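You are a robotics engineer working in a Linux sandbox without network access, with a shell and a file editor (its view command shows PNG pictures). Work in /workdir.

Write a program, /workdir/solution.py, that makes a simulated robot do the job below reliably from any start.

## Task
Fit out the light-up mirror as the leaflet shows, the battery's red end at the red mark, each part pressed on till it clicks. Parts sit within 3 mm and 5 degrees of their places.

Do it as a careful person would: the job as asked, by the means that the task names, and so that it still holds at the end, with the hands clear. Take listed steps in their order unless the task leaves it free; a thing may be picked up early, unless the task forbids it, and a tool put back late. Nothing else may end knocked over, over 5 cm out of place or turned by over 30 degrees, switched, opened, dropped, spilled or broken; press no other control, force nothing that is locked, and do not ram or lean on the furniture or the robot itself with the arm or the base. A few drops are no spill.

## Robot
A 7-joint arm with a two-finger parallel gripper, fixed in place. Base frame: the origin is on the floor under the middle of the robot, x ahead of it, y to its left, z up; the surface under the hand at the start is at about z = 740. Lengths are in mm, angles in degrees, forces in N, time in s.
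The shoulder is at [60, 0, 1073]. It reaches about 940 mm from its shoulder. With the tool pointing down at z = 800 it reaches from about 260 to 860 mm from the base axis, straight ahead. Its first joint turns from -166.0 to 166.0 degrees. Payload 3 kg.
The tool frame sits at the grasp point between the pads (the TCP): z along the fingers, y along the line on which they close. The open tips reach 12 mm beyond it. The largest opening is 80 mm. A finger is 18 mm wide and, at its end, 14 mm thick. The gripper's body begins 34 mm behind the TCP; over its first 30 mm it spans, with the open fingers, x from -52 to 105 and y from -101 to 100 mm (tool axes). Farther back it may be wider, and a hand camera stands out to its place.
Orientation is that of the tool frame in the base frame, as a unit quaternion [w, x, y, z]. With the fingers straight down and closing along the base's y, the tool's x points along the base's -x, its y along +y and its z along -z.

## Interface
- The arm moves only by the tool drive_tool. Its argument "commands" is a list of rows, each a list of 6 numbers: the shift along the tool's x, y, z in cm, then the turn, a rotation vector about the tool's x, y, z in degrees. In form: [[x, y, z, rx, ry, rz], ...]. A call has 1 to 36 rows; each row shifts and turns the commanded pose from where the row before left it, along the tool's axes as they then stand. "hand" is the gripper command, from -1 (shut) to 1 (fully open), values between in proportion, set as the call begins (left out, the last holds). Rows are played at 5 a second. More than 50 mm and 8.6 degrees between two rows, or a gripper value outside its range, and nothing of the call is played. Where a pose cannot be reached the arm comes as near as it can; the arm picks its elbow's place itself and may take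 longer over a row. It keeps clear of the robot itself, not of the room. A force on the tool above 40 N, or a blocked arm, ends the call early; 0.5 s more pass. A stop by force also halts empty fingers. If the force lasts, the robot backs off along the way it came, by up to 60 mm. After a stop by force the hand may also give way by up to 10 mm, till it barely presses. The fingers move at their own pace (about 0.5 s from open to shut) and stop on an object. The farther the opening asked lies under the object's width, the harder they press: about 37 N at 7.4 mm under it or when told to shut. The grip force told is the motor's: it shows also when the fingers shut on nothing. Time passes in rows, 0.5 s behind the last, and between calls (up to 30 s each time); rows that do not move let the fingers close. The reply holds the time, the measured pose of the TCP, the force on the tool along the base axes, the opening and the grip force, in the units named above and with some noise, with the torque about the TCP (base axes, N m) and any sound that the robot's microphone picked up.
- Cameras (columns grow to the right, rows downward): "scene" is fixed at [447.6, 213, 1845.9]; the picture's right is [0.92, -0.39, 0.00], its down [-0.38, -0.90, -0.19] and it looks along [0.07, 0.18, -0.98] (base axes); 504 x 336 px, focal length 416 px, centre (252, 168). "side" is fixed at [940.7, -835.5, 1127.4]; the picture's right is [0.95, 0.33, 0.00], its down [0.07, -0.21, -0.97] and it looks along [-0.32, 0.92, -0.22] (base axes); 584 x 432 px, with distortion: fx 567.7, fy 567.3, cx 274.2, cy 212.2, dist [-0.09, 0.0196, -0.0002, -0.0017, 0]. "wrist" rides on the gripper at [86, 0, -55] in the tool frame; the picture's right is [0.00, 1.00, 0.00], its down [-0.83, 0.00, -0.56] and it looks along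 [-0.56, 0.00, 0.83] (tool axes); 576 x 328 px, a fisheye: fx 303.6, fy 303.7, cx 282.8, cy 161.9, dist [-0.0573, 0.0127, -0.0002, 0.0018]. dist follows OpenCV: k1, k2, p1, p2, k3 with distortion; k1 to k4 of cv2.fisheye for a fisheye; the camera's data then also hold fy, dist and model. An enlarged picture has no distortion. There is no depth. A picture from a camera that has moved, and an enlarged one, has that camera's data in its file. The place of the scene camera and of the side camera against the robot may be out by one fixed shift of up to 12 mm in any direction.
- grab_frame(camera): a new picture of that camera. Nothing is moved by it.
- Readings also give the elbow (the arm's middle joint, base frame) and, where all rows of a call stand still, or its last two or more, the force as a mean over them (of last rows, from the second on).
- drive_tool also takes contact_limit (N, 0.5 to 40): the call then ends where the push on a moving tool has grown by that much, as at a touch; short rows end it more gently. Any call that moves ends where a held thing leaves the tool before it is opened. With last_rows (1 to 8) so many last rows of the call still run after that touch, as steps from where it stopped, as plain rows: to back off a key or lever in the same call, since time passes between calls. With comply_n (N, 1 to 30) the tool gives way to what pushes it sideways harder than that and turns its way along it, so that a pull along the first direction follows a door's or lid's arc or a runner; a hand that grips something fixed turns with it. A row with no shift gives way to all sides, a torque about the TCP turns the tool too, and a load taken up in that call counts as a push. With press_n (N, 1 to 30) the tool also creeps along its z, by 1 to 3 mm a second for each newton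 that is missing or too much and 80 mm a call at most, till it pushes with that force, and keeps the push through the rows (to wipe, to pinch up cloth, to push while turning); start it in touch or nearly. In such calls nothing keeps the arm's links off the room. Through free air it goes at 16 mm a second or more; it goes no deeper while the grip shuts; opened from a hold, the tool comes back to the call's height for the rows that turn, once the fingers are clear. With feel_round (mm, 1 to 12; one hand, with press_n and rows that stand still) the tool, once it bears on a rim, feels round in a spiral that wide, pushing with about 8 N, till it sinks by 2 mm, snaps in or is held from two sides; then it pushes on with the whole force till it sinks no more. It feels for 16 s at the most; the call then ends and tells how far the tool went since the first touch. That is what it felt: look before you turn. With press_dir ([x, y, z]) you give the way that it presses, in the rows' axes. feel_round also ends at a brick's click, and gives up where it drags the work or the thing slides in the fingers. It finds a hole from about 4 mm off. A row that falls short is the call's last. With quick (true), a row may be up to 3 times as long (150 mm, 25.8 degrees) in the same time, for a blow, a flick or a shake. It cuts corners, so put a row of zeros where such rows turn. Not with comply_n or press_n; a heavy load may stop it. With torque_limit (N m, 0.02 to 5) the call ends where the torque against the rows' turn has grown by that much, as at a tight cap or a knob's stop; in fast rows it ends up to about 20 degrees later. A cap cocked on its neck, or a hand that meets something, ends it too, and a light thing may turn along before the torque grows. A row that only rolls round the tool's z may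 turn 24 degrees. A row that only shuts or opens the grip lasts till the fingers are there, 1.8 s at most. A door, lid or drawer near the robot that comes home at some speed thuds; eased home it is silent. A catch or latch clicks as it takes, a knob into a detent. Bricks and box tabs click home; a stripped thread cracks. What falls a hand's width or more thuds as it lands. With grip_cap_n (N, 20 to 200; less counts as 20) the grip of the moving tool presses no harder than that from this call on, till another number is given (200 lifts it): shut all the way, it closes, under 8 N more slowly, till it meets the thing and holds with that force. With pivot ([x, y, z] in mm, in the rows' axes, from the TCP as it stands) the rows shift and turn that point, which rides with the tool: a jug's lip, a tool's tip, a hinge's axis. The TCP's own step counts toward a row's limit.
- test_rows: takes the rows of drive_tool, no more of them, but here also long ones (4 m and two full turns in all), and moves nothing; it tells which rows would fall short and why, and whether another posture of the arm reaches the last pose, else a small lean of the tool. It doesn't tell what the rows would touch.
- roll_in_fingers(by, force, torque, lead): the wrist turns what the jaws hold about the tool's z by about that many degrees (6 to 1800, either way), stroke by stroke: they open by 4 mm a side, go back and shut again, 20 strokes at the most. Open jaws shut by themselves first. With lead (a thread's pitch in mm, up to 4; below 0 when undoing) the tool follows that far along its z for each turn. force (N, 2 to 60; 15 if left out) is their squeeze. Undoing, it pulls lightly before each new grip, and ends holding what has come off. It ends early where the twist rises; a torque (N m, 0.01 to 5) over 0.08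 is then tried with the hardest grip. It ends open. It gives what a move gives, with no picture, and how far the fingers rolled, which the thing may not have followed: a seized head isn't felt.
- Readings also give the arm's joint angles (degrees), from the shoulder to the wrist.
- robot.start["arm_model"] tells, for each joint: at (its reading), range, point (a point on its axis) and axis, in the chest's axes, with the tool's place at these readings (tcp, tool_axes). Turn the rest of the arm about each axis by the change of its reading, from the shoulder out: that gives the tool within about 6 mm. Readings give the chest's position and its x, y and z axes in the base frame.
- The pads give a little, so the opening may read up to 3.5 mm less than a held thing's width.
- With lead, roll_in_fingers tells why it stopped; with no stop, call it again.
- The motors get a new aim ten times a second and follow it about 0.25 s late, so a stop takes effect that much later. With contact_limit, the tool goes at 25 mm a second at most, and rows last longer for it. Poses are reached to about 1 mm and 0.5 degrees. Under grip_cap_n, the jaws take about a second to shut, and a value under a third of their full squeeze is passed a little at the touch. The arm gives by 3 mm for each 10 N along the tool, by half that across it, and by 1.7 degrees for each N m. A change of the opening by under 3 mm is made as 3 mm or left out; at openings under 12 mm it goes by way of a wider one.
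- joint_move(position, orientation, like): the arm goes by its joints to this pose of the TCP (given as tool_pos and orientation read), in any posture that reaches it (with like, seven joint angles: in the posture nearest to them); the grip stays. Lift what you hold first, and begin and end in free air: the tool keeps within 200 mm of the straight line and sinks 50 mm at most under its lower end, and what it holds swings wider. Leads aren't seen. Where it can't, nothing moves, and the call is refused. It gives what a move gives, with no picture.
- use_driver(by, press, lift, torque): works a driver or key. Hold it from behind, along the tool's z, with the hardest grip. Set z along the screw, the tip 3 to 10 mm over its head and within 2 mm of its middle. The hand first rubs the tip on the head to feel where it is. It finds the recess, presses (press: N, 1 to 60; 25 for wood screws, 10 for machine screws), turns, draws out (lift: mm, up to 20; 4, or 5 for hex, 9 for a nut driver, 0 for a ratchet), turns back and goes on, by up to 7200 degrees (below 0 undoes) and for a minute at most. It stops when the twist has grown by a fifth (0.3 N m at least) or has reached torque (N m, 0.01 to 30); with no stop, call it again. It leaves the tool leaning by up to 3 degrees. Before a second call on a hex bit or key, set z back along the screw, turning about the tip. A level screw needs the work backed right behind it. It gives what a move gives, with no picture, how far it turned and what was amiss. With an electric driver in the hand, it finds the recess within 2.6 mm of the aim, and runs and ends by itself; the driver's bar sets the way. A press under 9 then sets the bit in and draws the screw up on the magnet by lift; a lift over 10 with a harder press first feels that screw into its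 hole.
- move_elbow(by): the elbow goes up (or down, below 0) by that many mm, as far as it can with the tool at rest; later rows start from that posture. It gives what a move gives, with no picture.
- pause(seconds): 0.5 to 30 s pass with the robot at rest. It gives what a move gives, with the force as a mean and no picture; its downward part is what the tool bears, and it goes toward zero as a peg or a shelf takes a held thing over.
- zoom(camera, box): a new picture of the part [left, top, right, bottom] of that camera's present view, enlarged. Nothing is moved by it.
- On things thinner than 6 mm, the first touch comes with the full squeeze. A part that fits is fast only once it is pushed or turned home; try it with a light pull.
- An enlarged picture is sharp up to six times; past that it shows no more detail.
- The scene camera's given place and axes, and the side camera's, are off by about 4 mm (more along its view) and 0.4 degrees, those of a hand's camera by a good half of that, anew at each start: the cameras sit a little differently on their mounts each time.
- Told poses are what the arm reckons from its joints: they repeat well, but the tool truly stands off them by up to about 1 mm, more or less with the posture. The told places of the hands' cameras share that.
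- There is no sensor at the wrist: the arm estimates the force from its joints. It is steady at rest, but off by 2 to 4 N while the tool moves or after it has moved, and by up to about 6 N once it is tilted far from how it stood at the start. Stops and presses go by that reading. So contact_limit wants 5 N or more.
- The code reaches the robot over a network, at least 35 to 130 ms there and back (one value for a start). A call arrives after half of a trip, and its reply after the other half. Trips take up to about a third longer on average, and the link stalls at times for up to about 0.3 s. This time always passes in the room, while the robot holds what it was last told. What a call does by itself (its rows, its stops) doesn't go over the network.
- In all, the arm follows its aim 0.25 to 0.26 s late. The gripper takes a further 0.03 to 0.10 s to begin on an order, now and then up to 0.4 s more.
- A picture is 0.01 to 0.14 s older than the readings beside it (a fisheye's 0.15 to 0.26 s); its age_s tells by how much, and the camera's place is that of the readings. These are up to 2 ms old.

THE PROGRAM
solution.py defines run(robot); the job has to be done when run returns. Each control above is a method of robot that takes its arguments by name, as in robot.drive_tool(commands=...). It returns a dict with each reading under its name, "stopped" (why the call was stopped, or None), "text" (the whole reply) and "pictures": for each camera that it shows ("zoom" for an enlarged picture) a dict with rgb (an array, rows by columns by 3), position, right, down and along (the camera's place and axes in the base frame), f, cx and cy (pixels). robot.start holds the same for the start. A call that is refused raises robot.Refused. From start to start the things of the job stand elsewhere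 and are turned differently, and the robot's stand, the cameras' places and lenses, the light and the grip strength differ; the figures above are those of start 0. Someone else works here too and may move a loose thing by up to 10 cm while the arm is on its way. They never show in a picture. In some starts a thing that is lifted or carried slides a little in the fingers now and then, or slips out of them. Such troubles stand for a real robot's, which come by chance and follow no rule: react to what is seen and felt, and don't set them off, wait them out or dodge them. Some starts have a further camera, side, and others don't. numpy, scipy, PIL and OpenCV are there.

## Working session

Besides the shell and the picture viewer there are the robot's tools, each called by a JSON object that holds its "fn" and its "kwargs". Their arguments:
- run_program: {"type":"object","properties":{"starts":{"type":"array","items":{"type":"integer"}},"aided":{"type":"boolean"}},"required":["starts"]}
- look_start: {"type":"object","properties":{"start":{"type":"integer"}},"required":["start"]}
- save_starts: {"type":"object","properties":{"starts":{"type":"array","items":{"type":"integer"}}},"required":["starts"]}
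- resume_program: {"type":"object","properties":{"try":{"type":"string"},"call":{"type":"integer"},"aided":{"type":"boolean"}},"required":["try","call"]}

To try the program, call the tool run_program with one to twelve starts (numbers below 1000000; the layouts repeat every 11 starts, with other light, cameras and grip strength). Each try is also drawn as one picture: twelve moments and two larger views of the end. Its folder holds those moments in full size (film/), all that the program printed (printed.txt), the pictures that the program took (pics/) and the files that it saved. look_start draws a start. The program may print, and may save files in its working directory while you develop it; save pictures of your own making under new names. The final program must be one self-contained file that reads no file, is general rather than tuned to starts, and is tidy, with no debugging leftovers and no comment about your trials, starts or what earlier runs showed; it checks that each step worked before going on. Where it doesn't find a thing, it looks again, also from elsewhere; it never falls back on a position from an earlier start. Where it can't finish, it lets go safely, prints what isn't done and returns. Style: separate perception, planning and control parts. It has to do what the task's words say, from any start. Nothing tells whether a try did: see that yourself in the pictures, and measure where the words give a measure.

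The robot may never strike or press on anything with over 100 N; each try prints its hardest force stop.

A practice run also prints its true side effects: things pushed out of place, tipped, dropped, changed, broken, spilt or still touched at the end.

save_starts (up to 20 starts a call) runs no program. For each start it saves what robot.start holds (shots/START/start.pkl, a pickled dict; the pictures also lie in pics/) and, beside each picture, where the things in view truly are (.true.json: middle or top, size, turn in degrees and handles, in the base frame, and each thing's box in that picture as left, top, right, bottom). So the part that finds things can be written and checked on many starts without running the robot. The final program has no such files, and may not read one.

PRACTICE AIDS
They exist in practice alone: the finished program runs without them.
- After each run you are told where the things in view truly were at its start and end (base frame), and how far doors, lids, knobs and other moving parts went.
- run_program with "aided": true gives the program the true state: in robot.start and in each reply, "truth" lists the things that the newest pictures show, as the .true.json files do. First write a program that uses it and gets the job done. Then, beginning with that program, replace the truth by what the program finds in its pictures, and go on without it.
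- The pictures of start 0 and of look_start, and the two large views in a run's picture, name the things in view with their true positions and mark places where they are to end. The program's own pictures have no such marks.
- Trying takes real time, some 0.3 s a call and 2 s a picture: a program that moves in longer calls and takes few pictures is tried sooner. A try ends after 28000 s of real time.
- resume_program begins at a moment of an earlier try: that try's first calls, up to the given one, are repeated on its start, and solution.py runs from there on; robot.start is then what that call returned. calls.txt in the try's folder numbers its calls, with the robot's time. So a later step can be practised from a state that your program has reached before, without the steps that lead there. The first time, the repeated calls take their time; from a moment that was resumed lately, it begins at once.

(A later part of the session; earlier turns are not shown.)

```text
                                                                                                                                                                                                                                                                                                                                                                                                                                                                                                                                                                                                                                                                                                                                                                                                                                                                                                                                                                                                                                                                                                                                                                                                                                                                                                                                                                                                                                                                         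                                                                                                                                                                                                                                                                                                                                                                                                                                                                                                                                                                                                                                                                                                                                                                                                                                                                                                                                                                                                                                                                                  
END fitted 7 sim 2054 real 2004 cpu 397

start 605: the program ran to its end; ended at 2163 s after 1079 calls; force stops 0; side effects: none; picture: runs/047_start605/film.png
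truly, at the start (base frame, mm): mirror frame middle [490.0, 362.0, 759.0], turned -45.0 degrees; plug-in lamp middle [826.0, 284.0, 748.0], turned -123.0 degrees; frosted globe middle [182.0, 628.0, 758.0], turned -36.0 degrees; plug-in lamp middle [799.0, 314.0, 748.0], turned 9.0 degrees; frosted globe middle [448.0, 645.0, 758.0], turned -162.0 degrees; plug-in lamp middle [789.0, 258.0, 748.0], turned 116.0 degrees; frosted globe middle [424.0, 569.0, 758.0], turned -65.0 degrees; plug-in lamp middle [875.0, 145.0, 748.0], turned 33.0 degrees; frosted globe middle [264.0, 482.0, 758.0], turned 39.0 degrees; plug-in lamp middle [628.0, 143.0, 748.0], turned -24.0 degrees; frosted globe middle [118.0, 519.0, 758.0], turned -45.0 degrees; plug-in lamp middle [756.0, 383.0, 748.0], turned -46.0 degrees; frosted globe middle [525.0, 593.0, 758.0], turned 107.0 degrees; plug-in lamp middle [800.0, 0.0, 748.0], turned -99.0 degrees; frosted globe middle [347.0, 595.0, 758.0], turned -106.0 degrees; plug-in lamp middle [886.0, 214.0, 748.0], turned 39.0 degrees
truly, at the end (base frame, mm): mirror frame middle [490.0, 361.0, 759.0], turned -45.0 degrees; plug-in lamp middle [480.0, 514.0, 782.0], turned -17.0 degrees; frosted globe middle [480.0, 514.0, 789.0], turned -45.0 degrees; plug-in lamp middle [589.0, 404.0, 782.0], turned 1.0 degrees; frosted globe middle [428.0, 463.0, 789.0], turned -61.0 degrees; plug-in lamp middle [591.0, 298.0, 782.0], turned -16.0 degrees; frosted globe middle [643.0, 349.0, 789.0], turned -90.0 degrees; plug-in lamp middle [539.0, 247.0, 782.0], turned 13.0 degrees; frosted globe middle [589.0, 404.0, 789.0], turned -82.0 degrees; plug-in lamp middle [643.0, 349.0, 782.0], turned -3.0 degrees; frosted globe middle [534.0, 459.0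, 789.0], turned -75.0 degrees; plug-in lamp middle [376.0, 412.0, 782.0], turned 14.0 degrees; frosted globe middle [376.0, 412.0, 789.0], turned -61.0 degrees; plug-in lamp middle [428.0, 463.0, 782.0], turned -136.0 degrees; frosted globe middle [539.0, 247.0, 789.0], turned -90.0 degrees; plug-in lamp middle [534.0, 459.0, 782.0], turned -16.0 degrees
                                                                                                                                                                                                                                                                                                                                                                                                                                                                                                                                                                                                                                                                                                                                                                                                                                                                                                                                                                                                                                                                                                                                                                                                                                                                                                                                                                                                                                                                                                                                                                                                                                                                                                                                                                                                                                                                                                                                                                                                                                                                                                                          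                                                                                                                                                                                                                                                                                                                                                                                                                                
END fitted 20 sim 2163 real 2136 cpu 252

start 606: the program ran to its end; ended at 1663 s after 786 calls; force stops 0; side effects: none; picture: runs/047_start606/film.png
truly, at the start (base frame, mm): mirror frame middle [483.0, 350.0, 759.0], turned -116.0 degrees; plug-in lamp middle [541.0, 46.0, 748.0], turned 152.0 degrees; frosted globe middle [259.0, 443.0, 758.0], turned 133.0 degrees; plug-in lamp middle [832.0, 87.0, 748.0], turned 158.0 degrees; frosted globe middle [414.0, 592.0, 758.0], turned 24.0 degrees; plug-in lamp middle [848.0, 258.0, 748.0], turned -179.0 degrees; frosted globe middle [169.0, 660.0, 758.0], turned -45.0 degrees; plug-in lamp middle [658.0, -53.0, 748.0], turned 40.0 degrees; frosted globe middle [291.0, 526.0, 758.0], turned 153.0 degrees; plug-in lamp middle [630.0, 33.0, 748.0], turned 31.0 degrees; frosted globe middle [325.0, 606.0, 758.0], turned -52.0 degrees; plug-in lamp middle [592.0, 166.0, 748.0], turned 93.0 degrees; frosted globe middle [165.0, 466.0, 758.0], turned -33.0 degrees; plug-in lamp middle [601.0, 88.0, 748.0], turned -82.0 degrees; frosted globe middle [356.0, 680.0, 758.0], turned 126.0 degrees; plug-in lamp middle [705.0, -33.0, 748.0], turned -137.0 degrees
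truly, at the end (base frame, mm): mirror frame middle [482.0, 350.0, 759.0], turned -116.0 degrees; plug-in lamp middle [455.0, 234.0, 782.0], turned 5.0 degrees; frosted globe middle [455.0, 234.0, 789.0], turned -101.0 degrees; plug-in lamp middle [555.0, 271.0, 782.0], turned 21.0 degrees; frosted globe middle [390.0, 266.0, 789.0], turned 130.0 degrees; plug-in lamp middle [521.0, 202.0, 782.0], turned 21.0 degrees; frosted globe middle [555.0, 271.0, 789.0], turned -116.0 degrees; plug-in lamp middle [492.0, 475.0, 782.0], turned 19.0 degrees; frosted globe middle [623.0, 410.0, 789.0], turned -101.0 degrees; plug-in lamp middle [390.0, 266.0, 782.0], turned 3.0 degrees; frosted globe middle [521.0, 202.0, 789.0], turned -116.0 degrees; plug-in lamp middle [623.0, 410.0, 782.0], turned -8.0 degrees; frosted globe middle [492.0, 475.0, 789.0], turned -26.0 degrees; plug-in lamp middle [557.0, 442.0, 782.0], turned -25.0 degrees; frosted globe middle [589.0, 341.0, 789.0], turned -116.0 degrees; plug-in lamp middle [589.0, 341.0, 782.0], turned 19.0 degrees
                                                                                                                                                                                                                                                                                                                                                                                                                                                                                                                                                                                                                                                                                                                                                                                                                                                                                                                                                                                                                                                                                                                                                                                                                                                                                                                                                                         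                                                                                                                                                                                                                                                                                                                                                                                                                                                                                                                                                                                                                                                                                                                                                                                                                                                                                                                                                                                                                                                                                                                                                                                 
END fitted 20 sim 1663 real 1607 cpu 137

start 607: the program ran to its end; ended at 1576 s after 816 calls; force stops 0; side effects: none; picture: runs/047_start607/film.png
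truly, at the start (base frame, mm): mirror frame middle [409.0, 447.0, 759.0], turned 46.0 degrees; plug-in lamp middle [647.0, 486.0, 748.0], turned -53.0 degrees; frosted globe middle [616.0, 547.0, 758.0], turned 172.0 degrees; plug-in lamp middle [464.0, 260.0, 748.0], turned -55.0 degrees; frosted globe middle [358.0, 691.0, 758.0], turned -136.0 degrees; plug-in lamp middle [617.0, 154.0, 748.0], turned 79.0 degrees; frosted globe middle [115.0, 816.0, 758.0], turned 62.0 degrees; plug-in lamp middle [572.0, 210.0, 748.0], turned 11.0 degrees; frosted globe middle [450.0, 698.0, 758.0], turned -3.0 degrees; plug-in lamp middle [728.0, 128.0, 748.0], turned 141.0 degrees; frosted globe middle [202.0, 628.0, 758.0], turned -29.0 degrees; plug-in lamp middle [522.0, 314.0, 748.0], turned 133.0 degrees; frosted globe middle [255.0, 577.0, 758.0], turned 178.0 degrees; plug-in lamp middle [601.0, 349.0, 748.0], turned 98.0 degrees; frosted globe middle [168.0, 755.0, 758.0], turned -57.0 degrees; plug-in lamp middle [508.0, 235.0, 748.0], turned 71.0 degrees
truly, at the end (base frame, mm): mirror frame middle [409.0, 447.0, 759.0], turned 46.0 degrees; plug-in lamp middle [257.0, 433.0, 782.0], turned 1.0 degrees; frosted globe middle [523.0, 499.0, 789.0], turned -73.0 degrees; plug-in lamp middle [470.0, 550.0, 782.0], turned -43.0 degrees; frosted globe middle [362.0, 332.0, 789.0], turned -59.0 degrees; plug-in lamp middle [309.0, 382.0, 782.0], turned 31.0 degrees; frosted globe middle [115.0, 816.0, 758.0], turned 62.0 degrees; plug-in lamp middle [362.0, 332.0, 782.0], turned 56.0 degrees; frosted globe middle [310.0, 489.0, 789.0], turned -59.0 degrees; plug-in lamp middle [310.0, 489.0, 782.0], turned 22.0 degrees; frosted globe middle [417.0, 600.0, 789.0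], turned -74.0 degrees; plug-in lamp middle [364.0, 545.0, 782.0], turned 45.0 degrees; frosted globe middle [309.0, 382.0, 789.0], turned -58.0 degrees; plug-in lamp middle [417.0, 600.0, 782.0], turned -16.0 degrees; frosted globe middle [470.0, 550.0, 789.0], turned -74.0 degrees; plug-in lamp middle [523.0, 499.0, 782.0], turned -14.0 degrees
                                                                                                                                                                                                                                                                                                                                                                                                                                                                                                                                                                                                                                                                                                                                                                                                                                                                                                                                                                                                                                                                                                                                                                                                                                                                                                                                                                                                                                                                                                                                                                                                                                                                                                                                                                                                                                                                                                                                                                                                                                                                                                                                  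                                                                                                                                                                                                                                                                                                                                                                                                                        
END fitted 20 sim 1576 real 1511 cpu 135

start 608: the program ran to its end; ended at 2846 s after 1646 calls; force stops 3, the hardest at 93 N; side effects: pressed on workroom walls with the arm or base; picture: runs/047_start608/film.png
truly, at the start (base frame, mm): mirror frame middle [416.0, 292.0, 759.0], turned -34.0 degrees; plug-in lamp middle [493.0, 38.0, 748.0], turned -8.0 degrees; frosted globe middle [370.0, 535.0, 763.0], turned -40.0 degrees; plug-in lamp middle [569.0, 83.0, 748.0], turned -99.0 degrees; frosted globe middle [530.0, 488.0, 758.0], turned -154.0 degrees; plug-in lamp middle [583.0, 409.0, 748.0], turned 14.0 degrees; frosted globe middle [302.0, 719.0, 758.0], turned 99.0 degrees; plug-in lamp middle [611.0, 143.0, 748.0], turned 166.0 degrees; frosted globe middle [309.0, 558.0, 758.0], turned 143.0 degrees; plug-in lamp middle [877.0, 227.0, 748.0], turned 41.0 degrees; frosted globe middle [346.0, 626.0, 758.0], turned 156.0 degrees; plug-in lamp middle [873.0, 135.0, 748.0], turned 165.0 degrees; frosted globe middle [452.0, 569.0, 758.0], turned 80.0 degrees; plug-in lamp middle [652.0, 359.0, 748.0], turned -11.0 degrees; frosted globe middle [280.0, 467.0, 758.0], turned -116.0 degrees; plug-in lamp middle [642.0, 95.0, 748.0], turned 59.0 degrees
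truly, at the end (base frame, mm): mirror frame middle [317.0, 553.0, 759.0], turned -75.0 degrees; plug-in lamp middle [314.0, 672.0, 782.0], turned 18.0 degrees; frosted globe middle [322.0, 727.0, 763.0], turned 12.0 degrees; plug-in lamp middle [404.0, 616.0, 782.0], turned -29.0 degrees; frosted globe middle [385.0, 691.0, 789.0], turned 131.0 degrees; plug-in lamp middle [243.0, 654.0, 782.0], turned -48.0 degrees; frosted globe middle [302.0, 429.0, 789.0], turned 156.0 degrees; plug-in lamp middle [372.0, 448.0, 782.0], turned -135.0 degrees; frosted globe middle [243.0, 654.0, 789.0], turned -46.0 degrees; plug-in lamp middle [443.0, 466.0, 782.0], turned 44.0 degrees; frosted globe middle [279.0, 718.0, 758.0], turned -76.0 degrees; plug-in lamp middle [424.0, 541.0, 782.0], turned 0.0 degrees; frosted globe middle [314.0, 672.0, 789.0], turned 90.0 degrees; plug-in lamp middle [385.0, 691.0, 782.0], turned -60.0 degrees; frosted globe middle [424.0, 541.0, 789.0], turned -3.0 degrees; plug-in lamp middle [302.0, 429.0, 782.0], turned -81.0 degrees
                                                                                                                                                                                                                                                                                                                                                                                                                                                                                                                                                                                                                                                                                                                                                                                                                                                                                                                                                                                                                                                                                                                                                                                                                                                                                                                                                                            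                                                                                                                                                                                                                                                                                                                                                                                                                                                                                                                                                                                                                                                                                                                                                                                                                                                                                                                                                                                                                                                                                                                                                                              
END fitted 14 sim 2846 real 2765 cpu 546

start 609: the program ran to its end; ended at 1897 s after 933 calls; force stops 0; side effects: none; picture: runs/047_start609/film.png
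truly, at the start (base frame, mm): mirror frame middle [396.0, 396.0, 759.0], turned -45.0 degrees; plug-in lamp middle [625.0, 141.0, 748.0], turned -113.0 degrees; frosted globe middle [485.0, 563.0, 758.0], turned -51.0 degrees; plug-in lamp middle [808.0, 314.0, 748.0], turned 49.0 degrees; frosted globe middle [222.0, 604.0, 758.0], turned -108.0 degrees; plug-in lamp middle [556.0, 523.0, 748.0], turned -126.0 degrees; frosted globe middle [111.0, 678.0, 758.0], turned -126.0 degrees; plug-in lamp middle [536.0, 8.0, 748.0], turned 143.0 degrees; frosted globe middle [258.0, 811.0, 758.0], turned -97.0 degrees; plug-in lamp middle [733.0, 299.0, 748.0], turned 86.0 degrees; frosted globe middle [199.0, 515.0, 758.0], turned -177.0 degrees; plug-in lamp middle [474.0, 183.0, 748.0], turned -132.0 degrees; frosted globe middle [318.0, 634.0, 758.0], turned -57.0 degrees; plug-in lamp middle [788.0, 156.0, 748.0], turned -116.0 degrees; frosted globe middle [305.0, 236.0, 758.0], turned -29.0 degrees; plug-in lamp middle [631.0, 72.0, 748.0], turned -151.0 degrees
truly, at the end (base frame, mm): mirror frame middle [394.0, 396.0, 759.0], turned -46.0 degrees; plug-in lamp middle [442.0, 281.0, 782.0], turned -88.0 degrees; frosted globe middle [546.0, 383.0, 789.0], turned -75.0 degrees; plug-in lamp middle [546.0, 383.0, 782.0], turned 15.0 degrees; frosted globe middle [442.0, 281.0, 789.0], turned -75.0 degrees; plug-in lamp middle [280.0, 447.0, 782.0], turned 92.0 degrees; frosted globe middle [438.0, 494.0, 789.0], turned -60.0 degrees; plug-in lamp middle [384.0, 549.0, 782.0], turned 31.0 degrees; frosted globe middle [384.0, 549.0, 789.0], turned -46.0 degrees; plug-in lamp middle [332.0, 498.0, 782.0], turned 38.0 degrees; frosted globe middle [494.0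, 332.0, 789.0], turned 69.0 degrees; plug-in lamp middle [493.0, 438.0, 782.0], turned 29.0 degrees; frosted globe middle [493.0, 438.0, 789.0], turned -76.0 degrees; plug-in lamp middle [438.0, 494.0, 782.0], turned 47.0 degrees; frosted globe middle [280.0, 447.0, 789.0], turned -59.0 degrees; plug-in lamp middle [494.0, 332.0, 782.0], turned 1.0 degrees
                                                                                                                                                                                                                                                                                                                                                                                                                                                                                                                                                                                                                                                                                                                                                                                                                                                                                                                                                                                                                                                                                                                                                                                                                                                                                                                                                                                                                                                                                                                                                                                                                                                                                                                                                                                                                                                                                                                                                                                                                                                                                                                        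                                                                                                                                                                                                                                                                                                                                                                                                                                  
END fitted 20 sim 1897 real 1836 cpu 183

start 610: the program ran to its end; ended at 2573 s after 1468 calls; force stops 0; side effects: none; picture: runs/047_start610/film.png
truly, at the start (base frame, mm): mirror frame middle [461.0, 399.0, 759.0], turned -142.0 degrees; plug-in lamp middle [814.0, 137.0, 748.0], turned 6.0 degrees; frosted globe middle [74.0, 689.0, 758.0], turned 166.0 degrees; plug-in lamp middle [479.0, 18.0, 748.0], turned 13.0 degrees; frosted globe middle [264.0, 571.0, 758.0], turned -159.0 degrees; plug-in lamp middle [577.0, 159.0, 748.0], turned 31.0 degrees; frosted globe middle [212.0, 479.0, 758.0], turned -167.0 degrees; plug-in lamp middle [398.0, 121.0, 748.0], turned 13.0 degrees; frosted globe middle [156.0, 387.0, 758.0], turned 66.0 degrees; plug-in lamp middle [665.0, 18.0, 748.0], turned -32.0 degrees; frosted globe middle [152.0, 611.0, 758.0], turned -29.0 degrees; plug-in lamp middle [570.0, -7.0, 748.0], turned 92.0 degrees; frosted globe middle [396.0, 754.0, 758.0], turned -114.0 degrees; plug-in lamp middle [530.0, 179.0, 748.0], turned 162.0 degrees; frosted globe middle [351.0, 600.0, 758.0], turned 34.0 degrees; plug-in lamp middle [498.0, 124.0, 748.0], turned 86.0 degrees
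truly, at the end (base frame, mm): mirror frame middle [462.0, 400.0, 759.0], turned -142.0 degrees; plug-in lamp middle [492.0, 297.0, 782.0], turned 24.0 degrees; frosted globe middle [570.0, 449.0, 789.0], turned 98.0 degrees; plug-in lamp middle [342.0, 365.0, 782.0], turned 39.0 degrees; frosted globe middle [432.0, 249.0, 789.0], turned -82.0 degrees; plug-in lamp middle [526.0, 507.0, 782.0], turned 10.0 degrees; frosted globe middle [387.0, 307.0, 789.0], turned -52.0 degrees; plug-in lamp middle [554.0, 344.0, 782.0], turned 22.0 degrees; frosted globe middle [492.0, 297.0, 789.0], turned -82.0 degrees; plug-in lamp middle [387.0, 307.0, 782.0], turned 24.0 degrees; frosted globe middle [526.0, 507.0, 789.0], turned -83.0 degrees; plug-in lamp middle [432.0, 249.0, 782.0], turned 157.0 degrees; frosted globe middle [406.0, 881.0, 760.0], turned -172.0 degrees; plug-in lamp middle [615.0, 391.0, 782.0], turned 73.0 degrees; frosted globe middle [342.0, 365.0, 789.0], turned -67.0 degrees; plug-in lamp middle [570.0, 449.0, 782.0], turned -21.0 degrees
                                                                                                                                                                                                                                                                                                                                                                                                                                                                                                                                                                                                                                                                                                                                                                                                                                                                                                                                                                                                                                                                                                                                                                                                                                                                                                                                                                           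                                                                                                                                                                                                                                                                                                                                                                                                                                                                                                                                                                                                                                                                                                                                                                                                                                                                                                                                                                                                                                                                                                                                                                               
END fitted 15 sim 2573 real 2482 cpu 439
```

```bash
cd /workdir && cat dev/ev.sh; for s in 607 608; do echo "=== $s"; grep -n "INJECT\|^[a-zA-Z]*: \|POKE\|Stopped\|SWEEP\|NOROUTE\|UNTWIST\|passed its\|blocked" runs/047_start$s/printed.txt | grep -v "none that can\|no way to take" | cut -c1-150 | head -60; done
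```

```text
#!/bin/bash
# setbacks with the line before
for d in "$@"; do echo "== $d"; grep -E -B${B:-1} '^(lamp|globe|battery|cover|button|knob|Stopped|Traceback|Not)|POKE' $d/printed.txt | grep -v '^--' | cut -c1-${W:-170} | head -${N:-24}; done
=== 607
16:  INJECT frame [50.6, -48.4, 0.0] -12
19:lamp: the frame is not where it was
65:  INJECT low drop lamp [263.0, 436.0, 806.0] (-116, 100, 38.0)
67:lamp: the part slipped out
71:  POKE
75:lamp: the part is not where it was seen
110:  INJECT low drop lamp [316.0, 492.0, 834.0] (-39, 100, 38.0)
111:lamp: the part slipped out
115:  POKE
132:  INJECT frame [50.6, -48.4, 0.0] 0
146:globe: the frame is not where it was
150:  POKE
175:  INJECT noroute
176:  UNTWIST 1016.8 [13.8, 27.5, 53.7, 92.6, -3.1, 96.5, -141.5] [309.5, 489.1, 1070.2] -> [14.0, -15.0, 54.0, 106.0, 0.0, 85.0, -142.0]
178:  UNTWIST 1018.7 [16.4, -14.3, 51.6, 106.1, -0.9, 85.1, -140.8] [232.0, 473.7, 1219.5] -> [68.0, -15.0, 0.0, 115.0, 0.0, 80.0, -45.0]
233:  INJECT drop cover [482.0, 378.0, 843.0]
234:cover: the part slipped out
236:  INJECT hide button
239:  POKE
243:  INJECT hide button
245:  INJECT hide button
246:  SWEEP 1418.0
259:  INJECT frame [-17.3, -18.1, 0.0] 3
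261:knob: the frame is not where it was
=== 608
21:  INJECT low drop lamp [303.0, 320.0, 793.0] (-116, -46, 38.0)
22:lamp: the part slipped out
29:  POKE
46:  INJECT drop lamp [551.0, 317.0, 837.0]
47:lamp: the part slipped out
54:  INJECT frame [-67.8, -17.4, 0.0] -12
57:lamp: the frame is not where it was
62:lamp: the part is not where it was seen
83:  INJECT noroute
84:  UNTWIST 460.3 [44.3, 58.8, 38.6, 38.7, 5.4, 103.5, -108.1] [319.8, 671.0, 1069.1] -> [44.0, -15.0, 39.0, 109.0, 0.0, 85.0, -108.0]
86:  UNTWIST 463.2 [44.5, -15.0, 38.5, 108.5, -0.3, 85.0, -107.9] [103.9, 487.2, 1224.6] -> [83.0, -15.0, 0.0, 115.0, 0.0, 80.0, -45.0]
90:lamp: the fingers did not close on the part
98:  INJECT drop lamp [552.0, 253.0, 823.0]
99:lamp: the part slipped out
119:  INJECT low drop lamp [552.0, 253.0, 793.0] None
120:lamp: the part slipped out
147:  SWEEP 829.5
152:lamp: the part is not where it was seen
156:  SWEEP 942.4
158:lamp: the part is not where it was seen
160:lamp: the part is not where it was seen
161:     {} [-225.3, 640.7, 980.0] F [0.6, -0.4, -0.7] gap 79.7  stopped in row 9: the arm was blocked; the commanded pose is now the measured one
162:lamp: a move ended early: stopped in row 9: the arm was blocked; the commanded pose is now the measured one
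166:  SWEEP 1083.6
182:  INJECT drop globe [530.0, 490.0, 829.0]
183:globe: the part slipped out
188:globe: the part slipped out
218:  INJECT frame [-2.2, 5.6, 0.0] 0
241:  INJECT frame [24.2, 6.3, 0.0] 3
243:globe: the frame is not where it was
275:  SWEEP 1989.1
276:  INJECT noroute
277:  UNTWIST 2037.5 [38.1, -14.7, 5.7, 136.2, -30.1, 68.9, -63.2] [428.0, 237.9, 1069.7] -> [38.0, -15.0, 6.0, 114.0, 0.0, 85.0, -63.0]
279:  UNTWIST 2039.0 [40.3, -15.0, 3.9, 114.1, -0.6, 84.9, -62.7] [392.6, 322.5, 1207.1] -> [44.0, -15.0, 0.0, 115.0, 0.0, 80.0, -45.0]
283:     {} [-219.2, 637.7, 978.2] F [-1.7, -0.3, -0.7] gap 79.9  stopped in row 8: the arm was blocked; the commanded pose is now the measured one
284:globe: a move ended early: stopped in row 8: the arm was blocked; the commanded pose is now the measured one
288:  SWEEP 2102.7
290:  INJECT noroute
291:  UNTWIST 2183.9 [95.2, 47.7, 15.9, 47.0, -29.1, 111.4, -36.2] [-18.2, 673.5, 1070.1] -> [95.0, -15.0, 16.0, 112.0, 0.0, 85.0, -36.0]
292:     {} [-229.0, 645.9, 979.1] F [0.7, -0.3, -1.3] gap 79.9  stopped in row 8: the force on the tool passed its limit at 40 N (the readings are fr
293:globe: a move ended early: stopped in row 8: the force on the tool passed its limit at 40 N (the readings are from after the stop); the commanded 
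297:  SWEEP 2210.6
299:     {} [-222.6, 640.2, 978.4] F [-0.5, 0.2, -1.1] gap 79.9  stopped in row 9: the arm was blocked; the commanded pose is now the measured one
300:globe: a move ended early: stopped in row 9: the arm was blocked; the commanded pose is now the measured one
304:  SWEEP 2318.1
307:     {} [-222.1, 640.9, 979.0] F [0.0, -1.3, -0.2] gap 79.9  stopped in row 9: the arm was blocked; the commanded pose is now the measured one
308:globe: a move ended early: stopped in row 9: the arm was blocked; the commanded pose is now the measured one
312:  SWEEP 2426.0
315:     {} [-217.5, 638.9, 980.4] F [0.9, 1.2, -0.9] gap 79.9  stopped in row 8: the arm was blocked; the commanded pose is now the measured one
316:globe: a move ended early: stopped in row 8: the arm was blocked; the commanded pose is now the measured one
320:  SWEEP 2534.0
322:     {} [-230.0, 644.7, 980.8] F [0.7, 0.1, -1.1] gap 79.9  stopped in row 8: the force on the tool passed its limit at 93 N (the readings are fro
323:globe: a move ended early: stopped in row 8: the force on the tool passed its limit at 93 N (the readings are from after the stop); the commanded 
327:  SWEEP 2639.3
328:     {} [-221.3, 642.8, 980.2] F [-0.6, -0.2, -0.6] gap 79.9  stopped in row 9: the arm was blocked (hand on something outside); the commanded pos
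329:globe: a move ended early: stopped in row 9: the arm was blocked (hand on something outside); the commanded pose is now the measured one
333:  SWEEP 2747.4
334:  INJECT noroute
335:  UNTWIST 2795.5 [57.0, -14.9, -12.0, 135.7, -34.2, 71.3, -59.8] [428.4, 237.9, 1070.3] -> [57.0, -15.0, -12.0, 113.0, 0.0, 85.0, -60.0]
337:  UNTWIST 2797.1 [58.8, -15.3, -13.5, 113.1, -0.5, 84.9, -59.3] [392.7, 327.7, 1213.9] -> [45.0, -15.0, 0.0, 115.0, 0.0, 80.0, -45.0]
```

View /workdir/runs/047_start608/film.png

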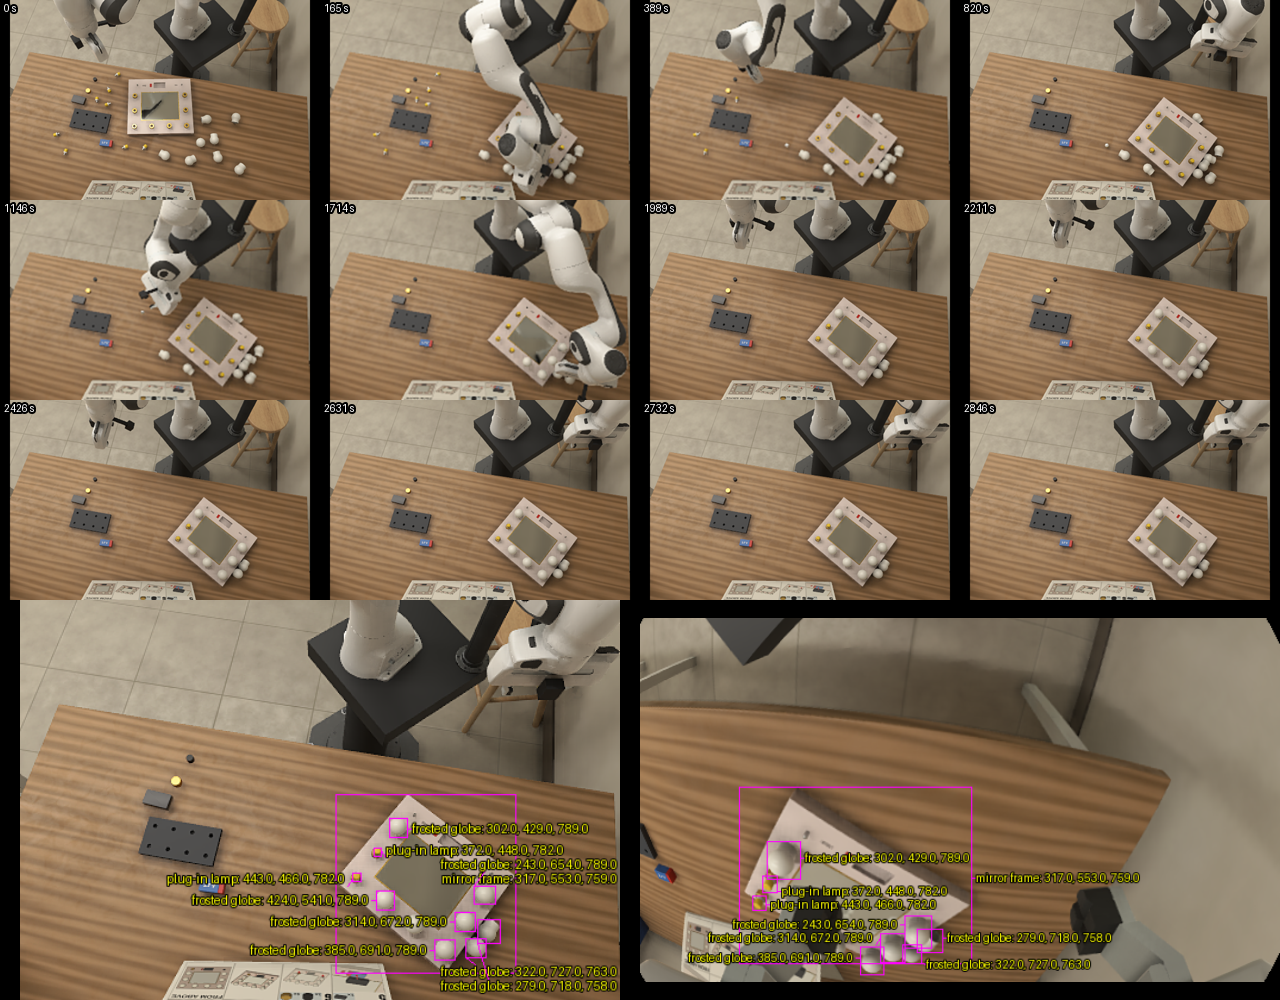

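```bash
cd /workdir && wc -l src/*.py && cat src/60_job.py
```

```text
  112 src/10_geometry.py
  297 src/20_models.py
   82 src/31_camera.py
  174 src/32_edges.py
  242 src/33_survey.py
  137 src/34_closeups.py
  101 src/41_kinematics.py
  339 src/42_planner.py
  167 src/51_arm.py
  364 src/60_job.py
 2015 total
# ======================================================================================
# The job
# ======================================================================================


class Job:
    def __init__(self, robot):
        self.arm = Arm(robot)
        self.eyes = Eyes(robot, self.arm)
        self.layout = Layout(find_table(self.eyes.scene))
        self.kinematics = Kinematics(robot.start)
        self.planner = Planner(self.kinematics, self.layout)
        self.calibrated = False
        self.surveyed = False  # whether the frame has been looked for afresh since the last part went on
        self.carrying = None   # the move under way while a part is in the hand
        self.doubtful = []     # a seat that may hold a part which has not clicked
        self.refuted = []      # sightings that a closer look did not bear out

    def run(self):
        for kind in PARTS:
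            while self.layout.empty_seats(kind):
                self.persist(kind)

    def persist(self, kind):
        """Fits one more part of the kind, taking stock after each setback."""
        for attempt in range(8):
            try:
                if attempt or not self.calibrated:
                    self.let_go()
                    self.take_stock()
                if self.layout.empty_seats(kind):
                    self.fit_one(kind)
                return
            except SETBACKS as setback:
                print(f"{kind.name}: {setback}")
        raise DeadEnd(f"no {kind.name} would go on")

    # Getting about

    def go(self, goal):
        """Moves the tool to the goal, or to a safe height over it, clear of everything known."""
        arm, cloud = self.arm, hand(self.arm.gap)
        if self.carrying:
            hull = self.carrying.part.kind.shape.hull
            cloud = np.vstack([cloud, apply(inverse(self.carrying.grasp.hold), hull[::len(hull) // 100 + 1])])
        goal = self.planner.aloft(goal, cloud)
        path = self.planner.route(arm.tool, arm.posture, goal, cloud, bool(self.carrying))
        if not self.carrying and (path is None or arm.twisted):
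            self.regroup()
            path = self.planner.route(arm.tool, arm.posture, goal, cloud, False)
        if path is not None:
            arm.travel([arm.tool, path[0]], path, [path[-1], goal], pace=35 if self.carrying else 45)
        if np.linalg.norm(arm.tool[:3, 3] - goal[:3, 3]) > 12 or angle_between(arm.tool, goal) > 5:
            self.planner.failed.append(goal)
            raise Setback("the arm did not get there")
        sag = self.kinematics.sag(arm.posture, goal)
        if sag > 40:
            arm.raise_elbow(sag)
        return goal

    def regroup(self):
        """Brings the arm to a plain posture by its joints, well above everything."""
        self.arm.rise(max(0.0, TABLE_TOP + TALL - self.arm.tool[2, 3]))
        with suppress(Refusal):
            for tool, posture in self.kinematics.regrouping(self.arm.posture):
                self.arm.take_posture(tool, posture)

    def face(self, target, distance, pitch, yaws=range(0, 360, 20)):
        """Takes the hand's camera to where it faces the target; False if there is no such place."""
        tool = self.planner.vantage(target, distance, self.eyes.mount, pitch, np.array(yaws), self.arm.tool)
        if tool is not None:
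            self.go(tool)
        return tool is not None

    def park(self, elsewhere=False):
        self.go(self.planner.parking(self.eyes.scene.eye, self.arm.tool, self.arm.tool if elsewhere else None))

    def let_go(self):
        """Lays down what the hand holds, where it was taken from, and lifts the hand clear."""
        if self.carrying and self.arm.holding:
            self.lay_down(replace(self.carrying, put=self.carrying.pick))
        self.carrying = None
        if self.arm.state["grip_force"] > 3:
            self.arm.set_gap(self.arm.gap + RELEASE)
        self.clear_off()

    def clear_off(self):
        """Lifts the empty hand straight up to a safe height."""
        arm = self.arm
        arm.rise(max(self.planner.aloft(arm.tool, hand(arm.gap))[2, 3] - arm.tool[2, 3], 35 * bool(self.doubtful)))

    # Looking

    def survey(self, elsewhere=False):
        """Reads the layout from the scene camera; returns the picture, or None if it shows no frame."""
        self.park(elsewhere)
        whole, large = self.eyes.overview()
        self.layout.table = find_table(whole)
        arm = [*self.kinematics.links(self.arm.posture), apply(self.arm.tool, hand(80))]
        self.surveyed = read_layout(View(large, self.layout.table, arm), self.layout, self.refuted)
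        return large if self.surveyed else None

    def take_stock(self):
        picture = self.survey() or self.survey(elsewhere=True)
        if picture is None:
            raise Setback("the frame is not to be seen")
        if not self.calibrated:
            self.calibrate(picture)

    def calibrate(self, overview):
        """Finds both cameras' errors from pictures of the frame taken all round it."""
        rough, sightings = self.layout.frame, []
        facing = self.kinematics.azimuth(rough.middle) + 180
        self.arm.set_gap(80)
        for swing, pitch, distance in ((-110, 0, 250), (-55, -30, 300), (0, 0, 230), (55, -30, 300), (110, 0, 250)):
            if self.face(rough.middle + DECK / 2 * Z, distance, pitch, facing + swing + np.array([-10, 0, 10])):
                camera = self.eyes.close_up(rough.middle, 400)
                marks = frame_marks(camera, rough, self.eyes.finger_blockers())
                sightings += [(self.arm.tool, camera, *marks)] if marks else []
        if len(sightings) < 3:
            raise Setback("the frame is not where it was seen")
        error, frame, misfit = solve_mounting(sightings, rough, self.eyes.mount)
        if misfit > 3:
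            raise Setback("the pictures of the frame disagree")
        self.eyes.wrist_error, self.layout.frame, self.calibrated = error, frame, True
        self.eyes.scene_error = solve_scene(overview, frame, rough)
        overview.pose = self.eyes.scene_error @ overview.pose
        self.layout.table = apply(self.eyes.scene_error, self.layout.table) * [1, 1, 0] + TABLE_TOP * Z
        read_layout(View(overview, self.layout.table), self.layout, self.refuted)

    def inspect(self, move):
        """Looks at the part from just behind the grasp and returns it as it truly lies."""
        self.arm.set_gap(move.gap + 12)
        self.go(self.planner.looking(move.pick))
        part = self.look_at(move.part)
        if part.kind.telltale and abs(part.pose[2, 2]) < 0.5:
            ends = bearing(part.pose[:3, 2]) + np.array([-25, 0, 25, 155, 180, 205])
            part = self.look_at(part) if self.face(part.middle, 170, 10, ends) else part
        return part

    def look_at(self, part):
        """Puts right the layout's entry for a loose part by a picture from where the hand is."""
        camera = self.eyes.close_up(part.middle, 55 + part.kind.size.max())
        seen, quality = examine(camera, part, self.eyes.finger_blockers())
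        self.layout.loose.remove(part)
        if quality < 0.5:
            self.refuted.append(part)
            raise Refuted("the part is not where it was seen")
        self.layout.loose.append(seen)
        return seen

    def sightings(self, kind):
        """Loose parts of the kind: those known, those that new surveys show, those that the hand's camera finds."""
        yield self.layout.lying(kind)
        for elsewhere in (False, True):
            self.survey(elsewhere)
            yield self.layout.lying(kind)
        for spot in self.planner.lookouts():
            self.arm.set_gap(80)
            if self.face(spot, 330, -30):
                view = View(self.eyes.close_up(spot, 500), self.layout.table, self.eyes.finger_blockers())
                parts = [part for part in sight_parts(view, self.layout, self.refuted) if part.kind is kind]
                self.layout.forget(parts)
                self.layout.loose += parts
                yield parts

    def sight_frame(self, near, blockers):
        """The frame's pose, as exact as it can be had round a point on it."""
        camera = self.eyes.close_up(near, 400)
        frame, quality = track_frame(camera, self.layout, near, [*self.eyes.finger_blockers(), *blockers])
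        if quality < (0.42 if self.surveyed else 0.65):
            raise Setback("the frame is not where it was")
        if quality > 0.55 and np.linalg.norm(apply(frame @ inverse(self.layout.frame.pose), near) - near) > 2.5:
            self.layout.frame = Thing(FRAME, flat(*frame[:2, 3], TABLE_TOP, yaw_of(frame)))
        return frame

    def stands_in(self, kind, seat):
        """Whether the hand's camera shows a part of the kind standing in the seat, home or not."""
        part = self.layout.seated(kind, seat)
        if not self.face(part.middle, 170, 0):
            return False
        part = Thing(kind, self.sight_frame(part.middle, [part.hull]) @ shift(*seat))
        camera = self.eyes.close_up(part.middle, 55 + kind.size.max())
        offset, quality = seat_offset(camera, part, self.eyes.finger_blockers())
        return quality > 0.7 and np.linalg.norm(offset[:2]) < 3 and offset[2] > -3

    # Handling parts

    def fit_one(self, kind):
        if self.press_stray(kind, self.doubtful):
            return
        seat = self.planner.next_seat(kind)
        move = self.first_move(kind, seat)
        if move is None:
            if self.press_stray(kind, self.layout.empty_seats(kind)):
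                return
            raise Setback("none that can be taken is to be seen")
        for _ in range(6):
            self.pick(move)
            if move.seat:
                return self.fit(move)
            move = self.confirmed_move([self.lay_down(move)], seat)
        raise Setback("no good grasp came of laying it down")

    def first_move(self, kind, seat):
        """Searches ever more widely until a close look bears out a part; None if none does."""
        for parts in filter(None, self.sightings(kind)):
            try:
                return self.confirmed_move(parts, seat)
            except Refuted as reason:
                print(f"{kind.name}: {reason}")
        return None

    def confirmed_move(self, parts, seat):
        """The next move, planned anew on a close look at its part until the two agree."""
        looked = None
        for _ in range(4):
            move = self.planner.next_move(parts, seat)
            if move is None:
                self.refuted += parts
                break
            if looked and np.linalg.norm(move.part.middle - looked.part.middle) < 10:
                return move
            looked, parts = move, [self.inspect(move)]
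        raise Refuted("no way to take it was found")

    def pick(self, move):
        arm = self.arm
        arm.set_gap(move.gap)
        arm.settle(self.go(move.pick))
        if arm.lower(move.pick, 8, 5) > 2.5:
            self.planner.failed.append(move.pick)
            raise Setback("the hand met something on its way down")
        hold = squared(move.grasp.hold @ inverse(move.pick) @ arm.tool, move.grasp.hold)
        arm.set_gap(0)
        if not arm.closed_on(move.grasp):
            arm.set_gap(move.gap)
            raise Setback("the fingers did not close on the part")
        move.put, move.grasp = move.put @ inverse(move.grasp.hold) @ hold, replace(move.grasp, hold=hold)
        self.carrying = move
        self.layout.loose.remove(move.part)

    def lay_down(self, move):
        """Sets the part down at the move's end and returns it."""
        self.go(move.put)
        for limit in (7, 9, 12):
            if self.arm.lower(move.put, limit, 5) < 5:
                break
        part = self.held().settled(floor_under(self.held().middle, [self.layout.frame]))
        self.arm.set_gap(move.gap)
        self.carrying = None
        self.layout.loose.append(part)
        self.clear_off()
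        return part

    def held(self):
        """The part in the hand."""
        return Thing(self.carrying.part.kind, self.arm.tool @ inverse(self.carrying.grasp.hold))

    def fit(self, move):
        """Carries the part to its seat and presses it on till it clicks."""
        arm, clicks, self.doubtful = self.arm, self.arm.clicks, [move.seat]
        for nudge in (0, 0, 1.3, -1.3):
            height = self.insert(move, nudge)
            if arm.clicks > clicks or height < 3:
                break
        else:
            raise Setback("it did not go into its seat")
        if arm.clicks == clicks:
            self.sight_frame(self.held().middle, [self.held().hull])
        if arm.clicks > clicks:
            self.record(move.part.kind, move.seat)
        self.carrying = None
        arm.rise(max(0.0, 0.2 * arm.load - 1))
        arm.set_gap(move.grasp.width + RELEASE)
        self.clear_off()
        if arm.clicks == clicks:
            raise Setback("no click was heard")

    def line_up(self, move):
        """Brings the part over its seat; returns the tool's pose that seats it, as the pictures have it."""
        kind, arm = move.part.kind, self.arm
        for _ in range(3):
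            place = inverse(self.layout.frame.pose) @ move.put @ inverse(move.grasp.hold)
            self.go(raised(move.put, kind.entry + 12))
            held = self.held()
            frame = self.sight_frame(self.layout.seated(kind, move.seat).middle, [held.hull])
            seen, quality = track_held(self.eyes.close_up(held.middle, 45 + kind.size.max()), held, arm.tool, arm.gap)
            if quality < 0.45:
                break
            if np.abs(Thing(kind, seen).hull - held.hull).max() < 2.5 and angle_between(seen, held.pose) < 4:
                move.put = self.layout.frame.pose @ place @ move.grasp.hold
                return frame @ place @ inverse(seen) @ arm.tool
            move.grasp = replace(move.grasp, hold=squared(inverse(seen) @ arm.tool, move.grasp.hold))
            cost, move.put = self.planner.seating(kind, move.seat, move.grasp, Terrain(self.layout))
            if cost == np.inf:
                break
        raise Setback("the part has shifted in the fingers")

    def insert(self, move, nudge):
        """Presses the held part into its seat, aiming so far to the camera's side; returns the height left.

        The full push comes only once the part has entered the seat.
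        """
        arm, goal = self.arm, self.line_up(move)
        goal = shift(*nudge * heading(yaw_of(goal))) @ goal
        mouth = raised(goal, move.part.kind.entry + 4)
        if arm.lower(mouth, 8, 5) > 3 and arm.state["stopped"]:
            raise Setback("the hand met something on its way down")
        arm.settle(mouth)
        if arm.lower(raised(goal, -1), 7, 2) > 4:
            arm.push(15, 1)
        if arm.tool[2, 3] - goal[2, 3] > 6:
            arm.rub(20)
            arm.lower(raised(goal, -1), 12, 1)
        if arm.tool[2, 3] - goal[2, 3] < 7:
            arm.push(31, 0.7)
        return arm.tool[2, 3] - goal[2, 3]

    def press_stray(self, kind, seats):
        """Presses home a part that has come to stand in one of the seats; False if there is none."""
        for seat in seats:
            self.arm.set_gap(60)
            if self.stands_in(kind, seat):
                self.poke(kind, seat)
                return True
        self.doubtful = []
        return False

    def poke(self, kind, seat):
        """Presses a part that stands in its seat home with the shut fingertips."""
        arm, part, clicks = self.arm, self.layout.seated(kind, seat), self.arm.clicks
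        self.layout.forget([part])
        goal = self.planner.poking(part)
        self.layout.loose.append(Thing(kind, raised(part.pose, kind.entry)))
        self.go(raised(goal, kind.entry + 12))
        self.layout.loose.pop()
        arm.set_gap(0)
        arm.lower(raised(goal, -2), 7, 3)
        arm.push(34, 0.7)
        height = arm.tool[2, 3] - goal[2, 3]
        arm.rise(20)
        if arm.clicks == clicks and abs(height) > 2.5:
            raise Setback("it does not press home")
        self.record(kind, seat)

    def record(self, kind, seat):
        self.layout.fitted.append((kind, seat))
        self.doubtful, self.surveyed = [], False

    def report(self):
        for kind in PARTS:
            if self.layout.empty_seats(kind):
                print(f"Not done: {len(self.layout.empty_seats(kind))} x {kind.name}.")


def run(robot):
    job = Job(robot)
    for step in (job.run, job.let_go, job.park):
        try:
            step()
        except (DeadEnd, *SETBACKS) as reason:
            print(f"Stopped: {reason}.")
    job.report()
```

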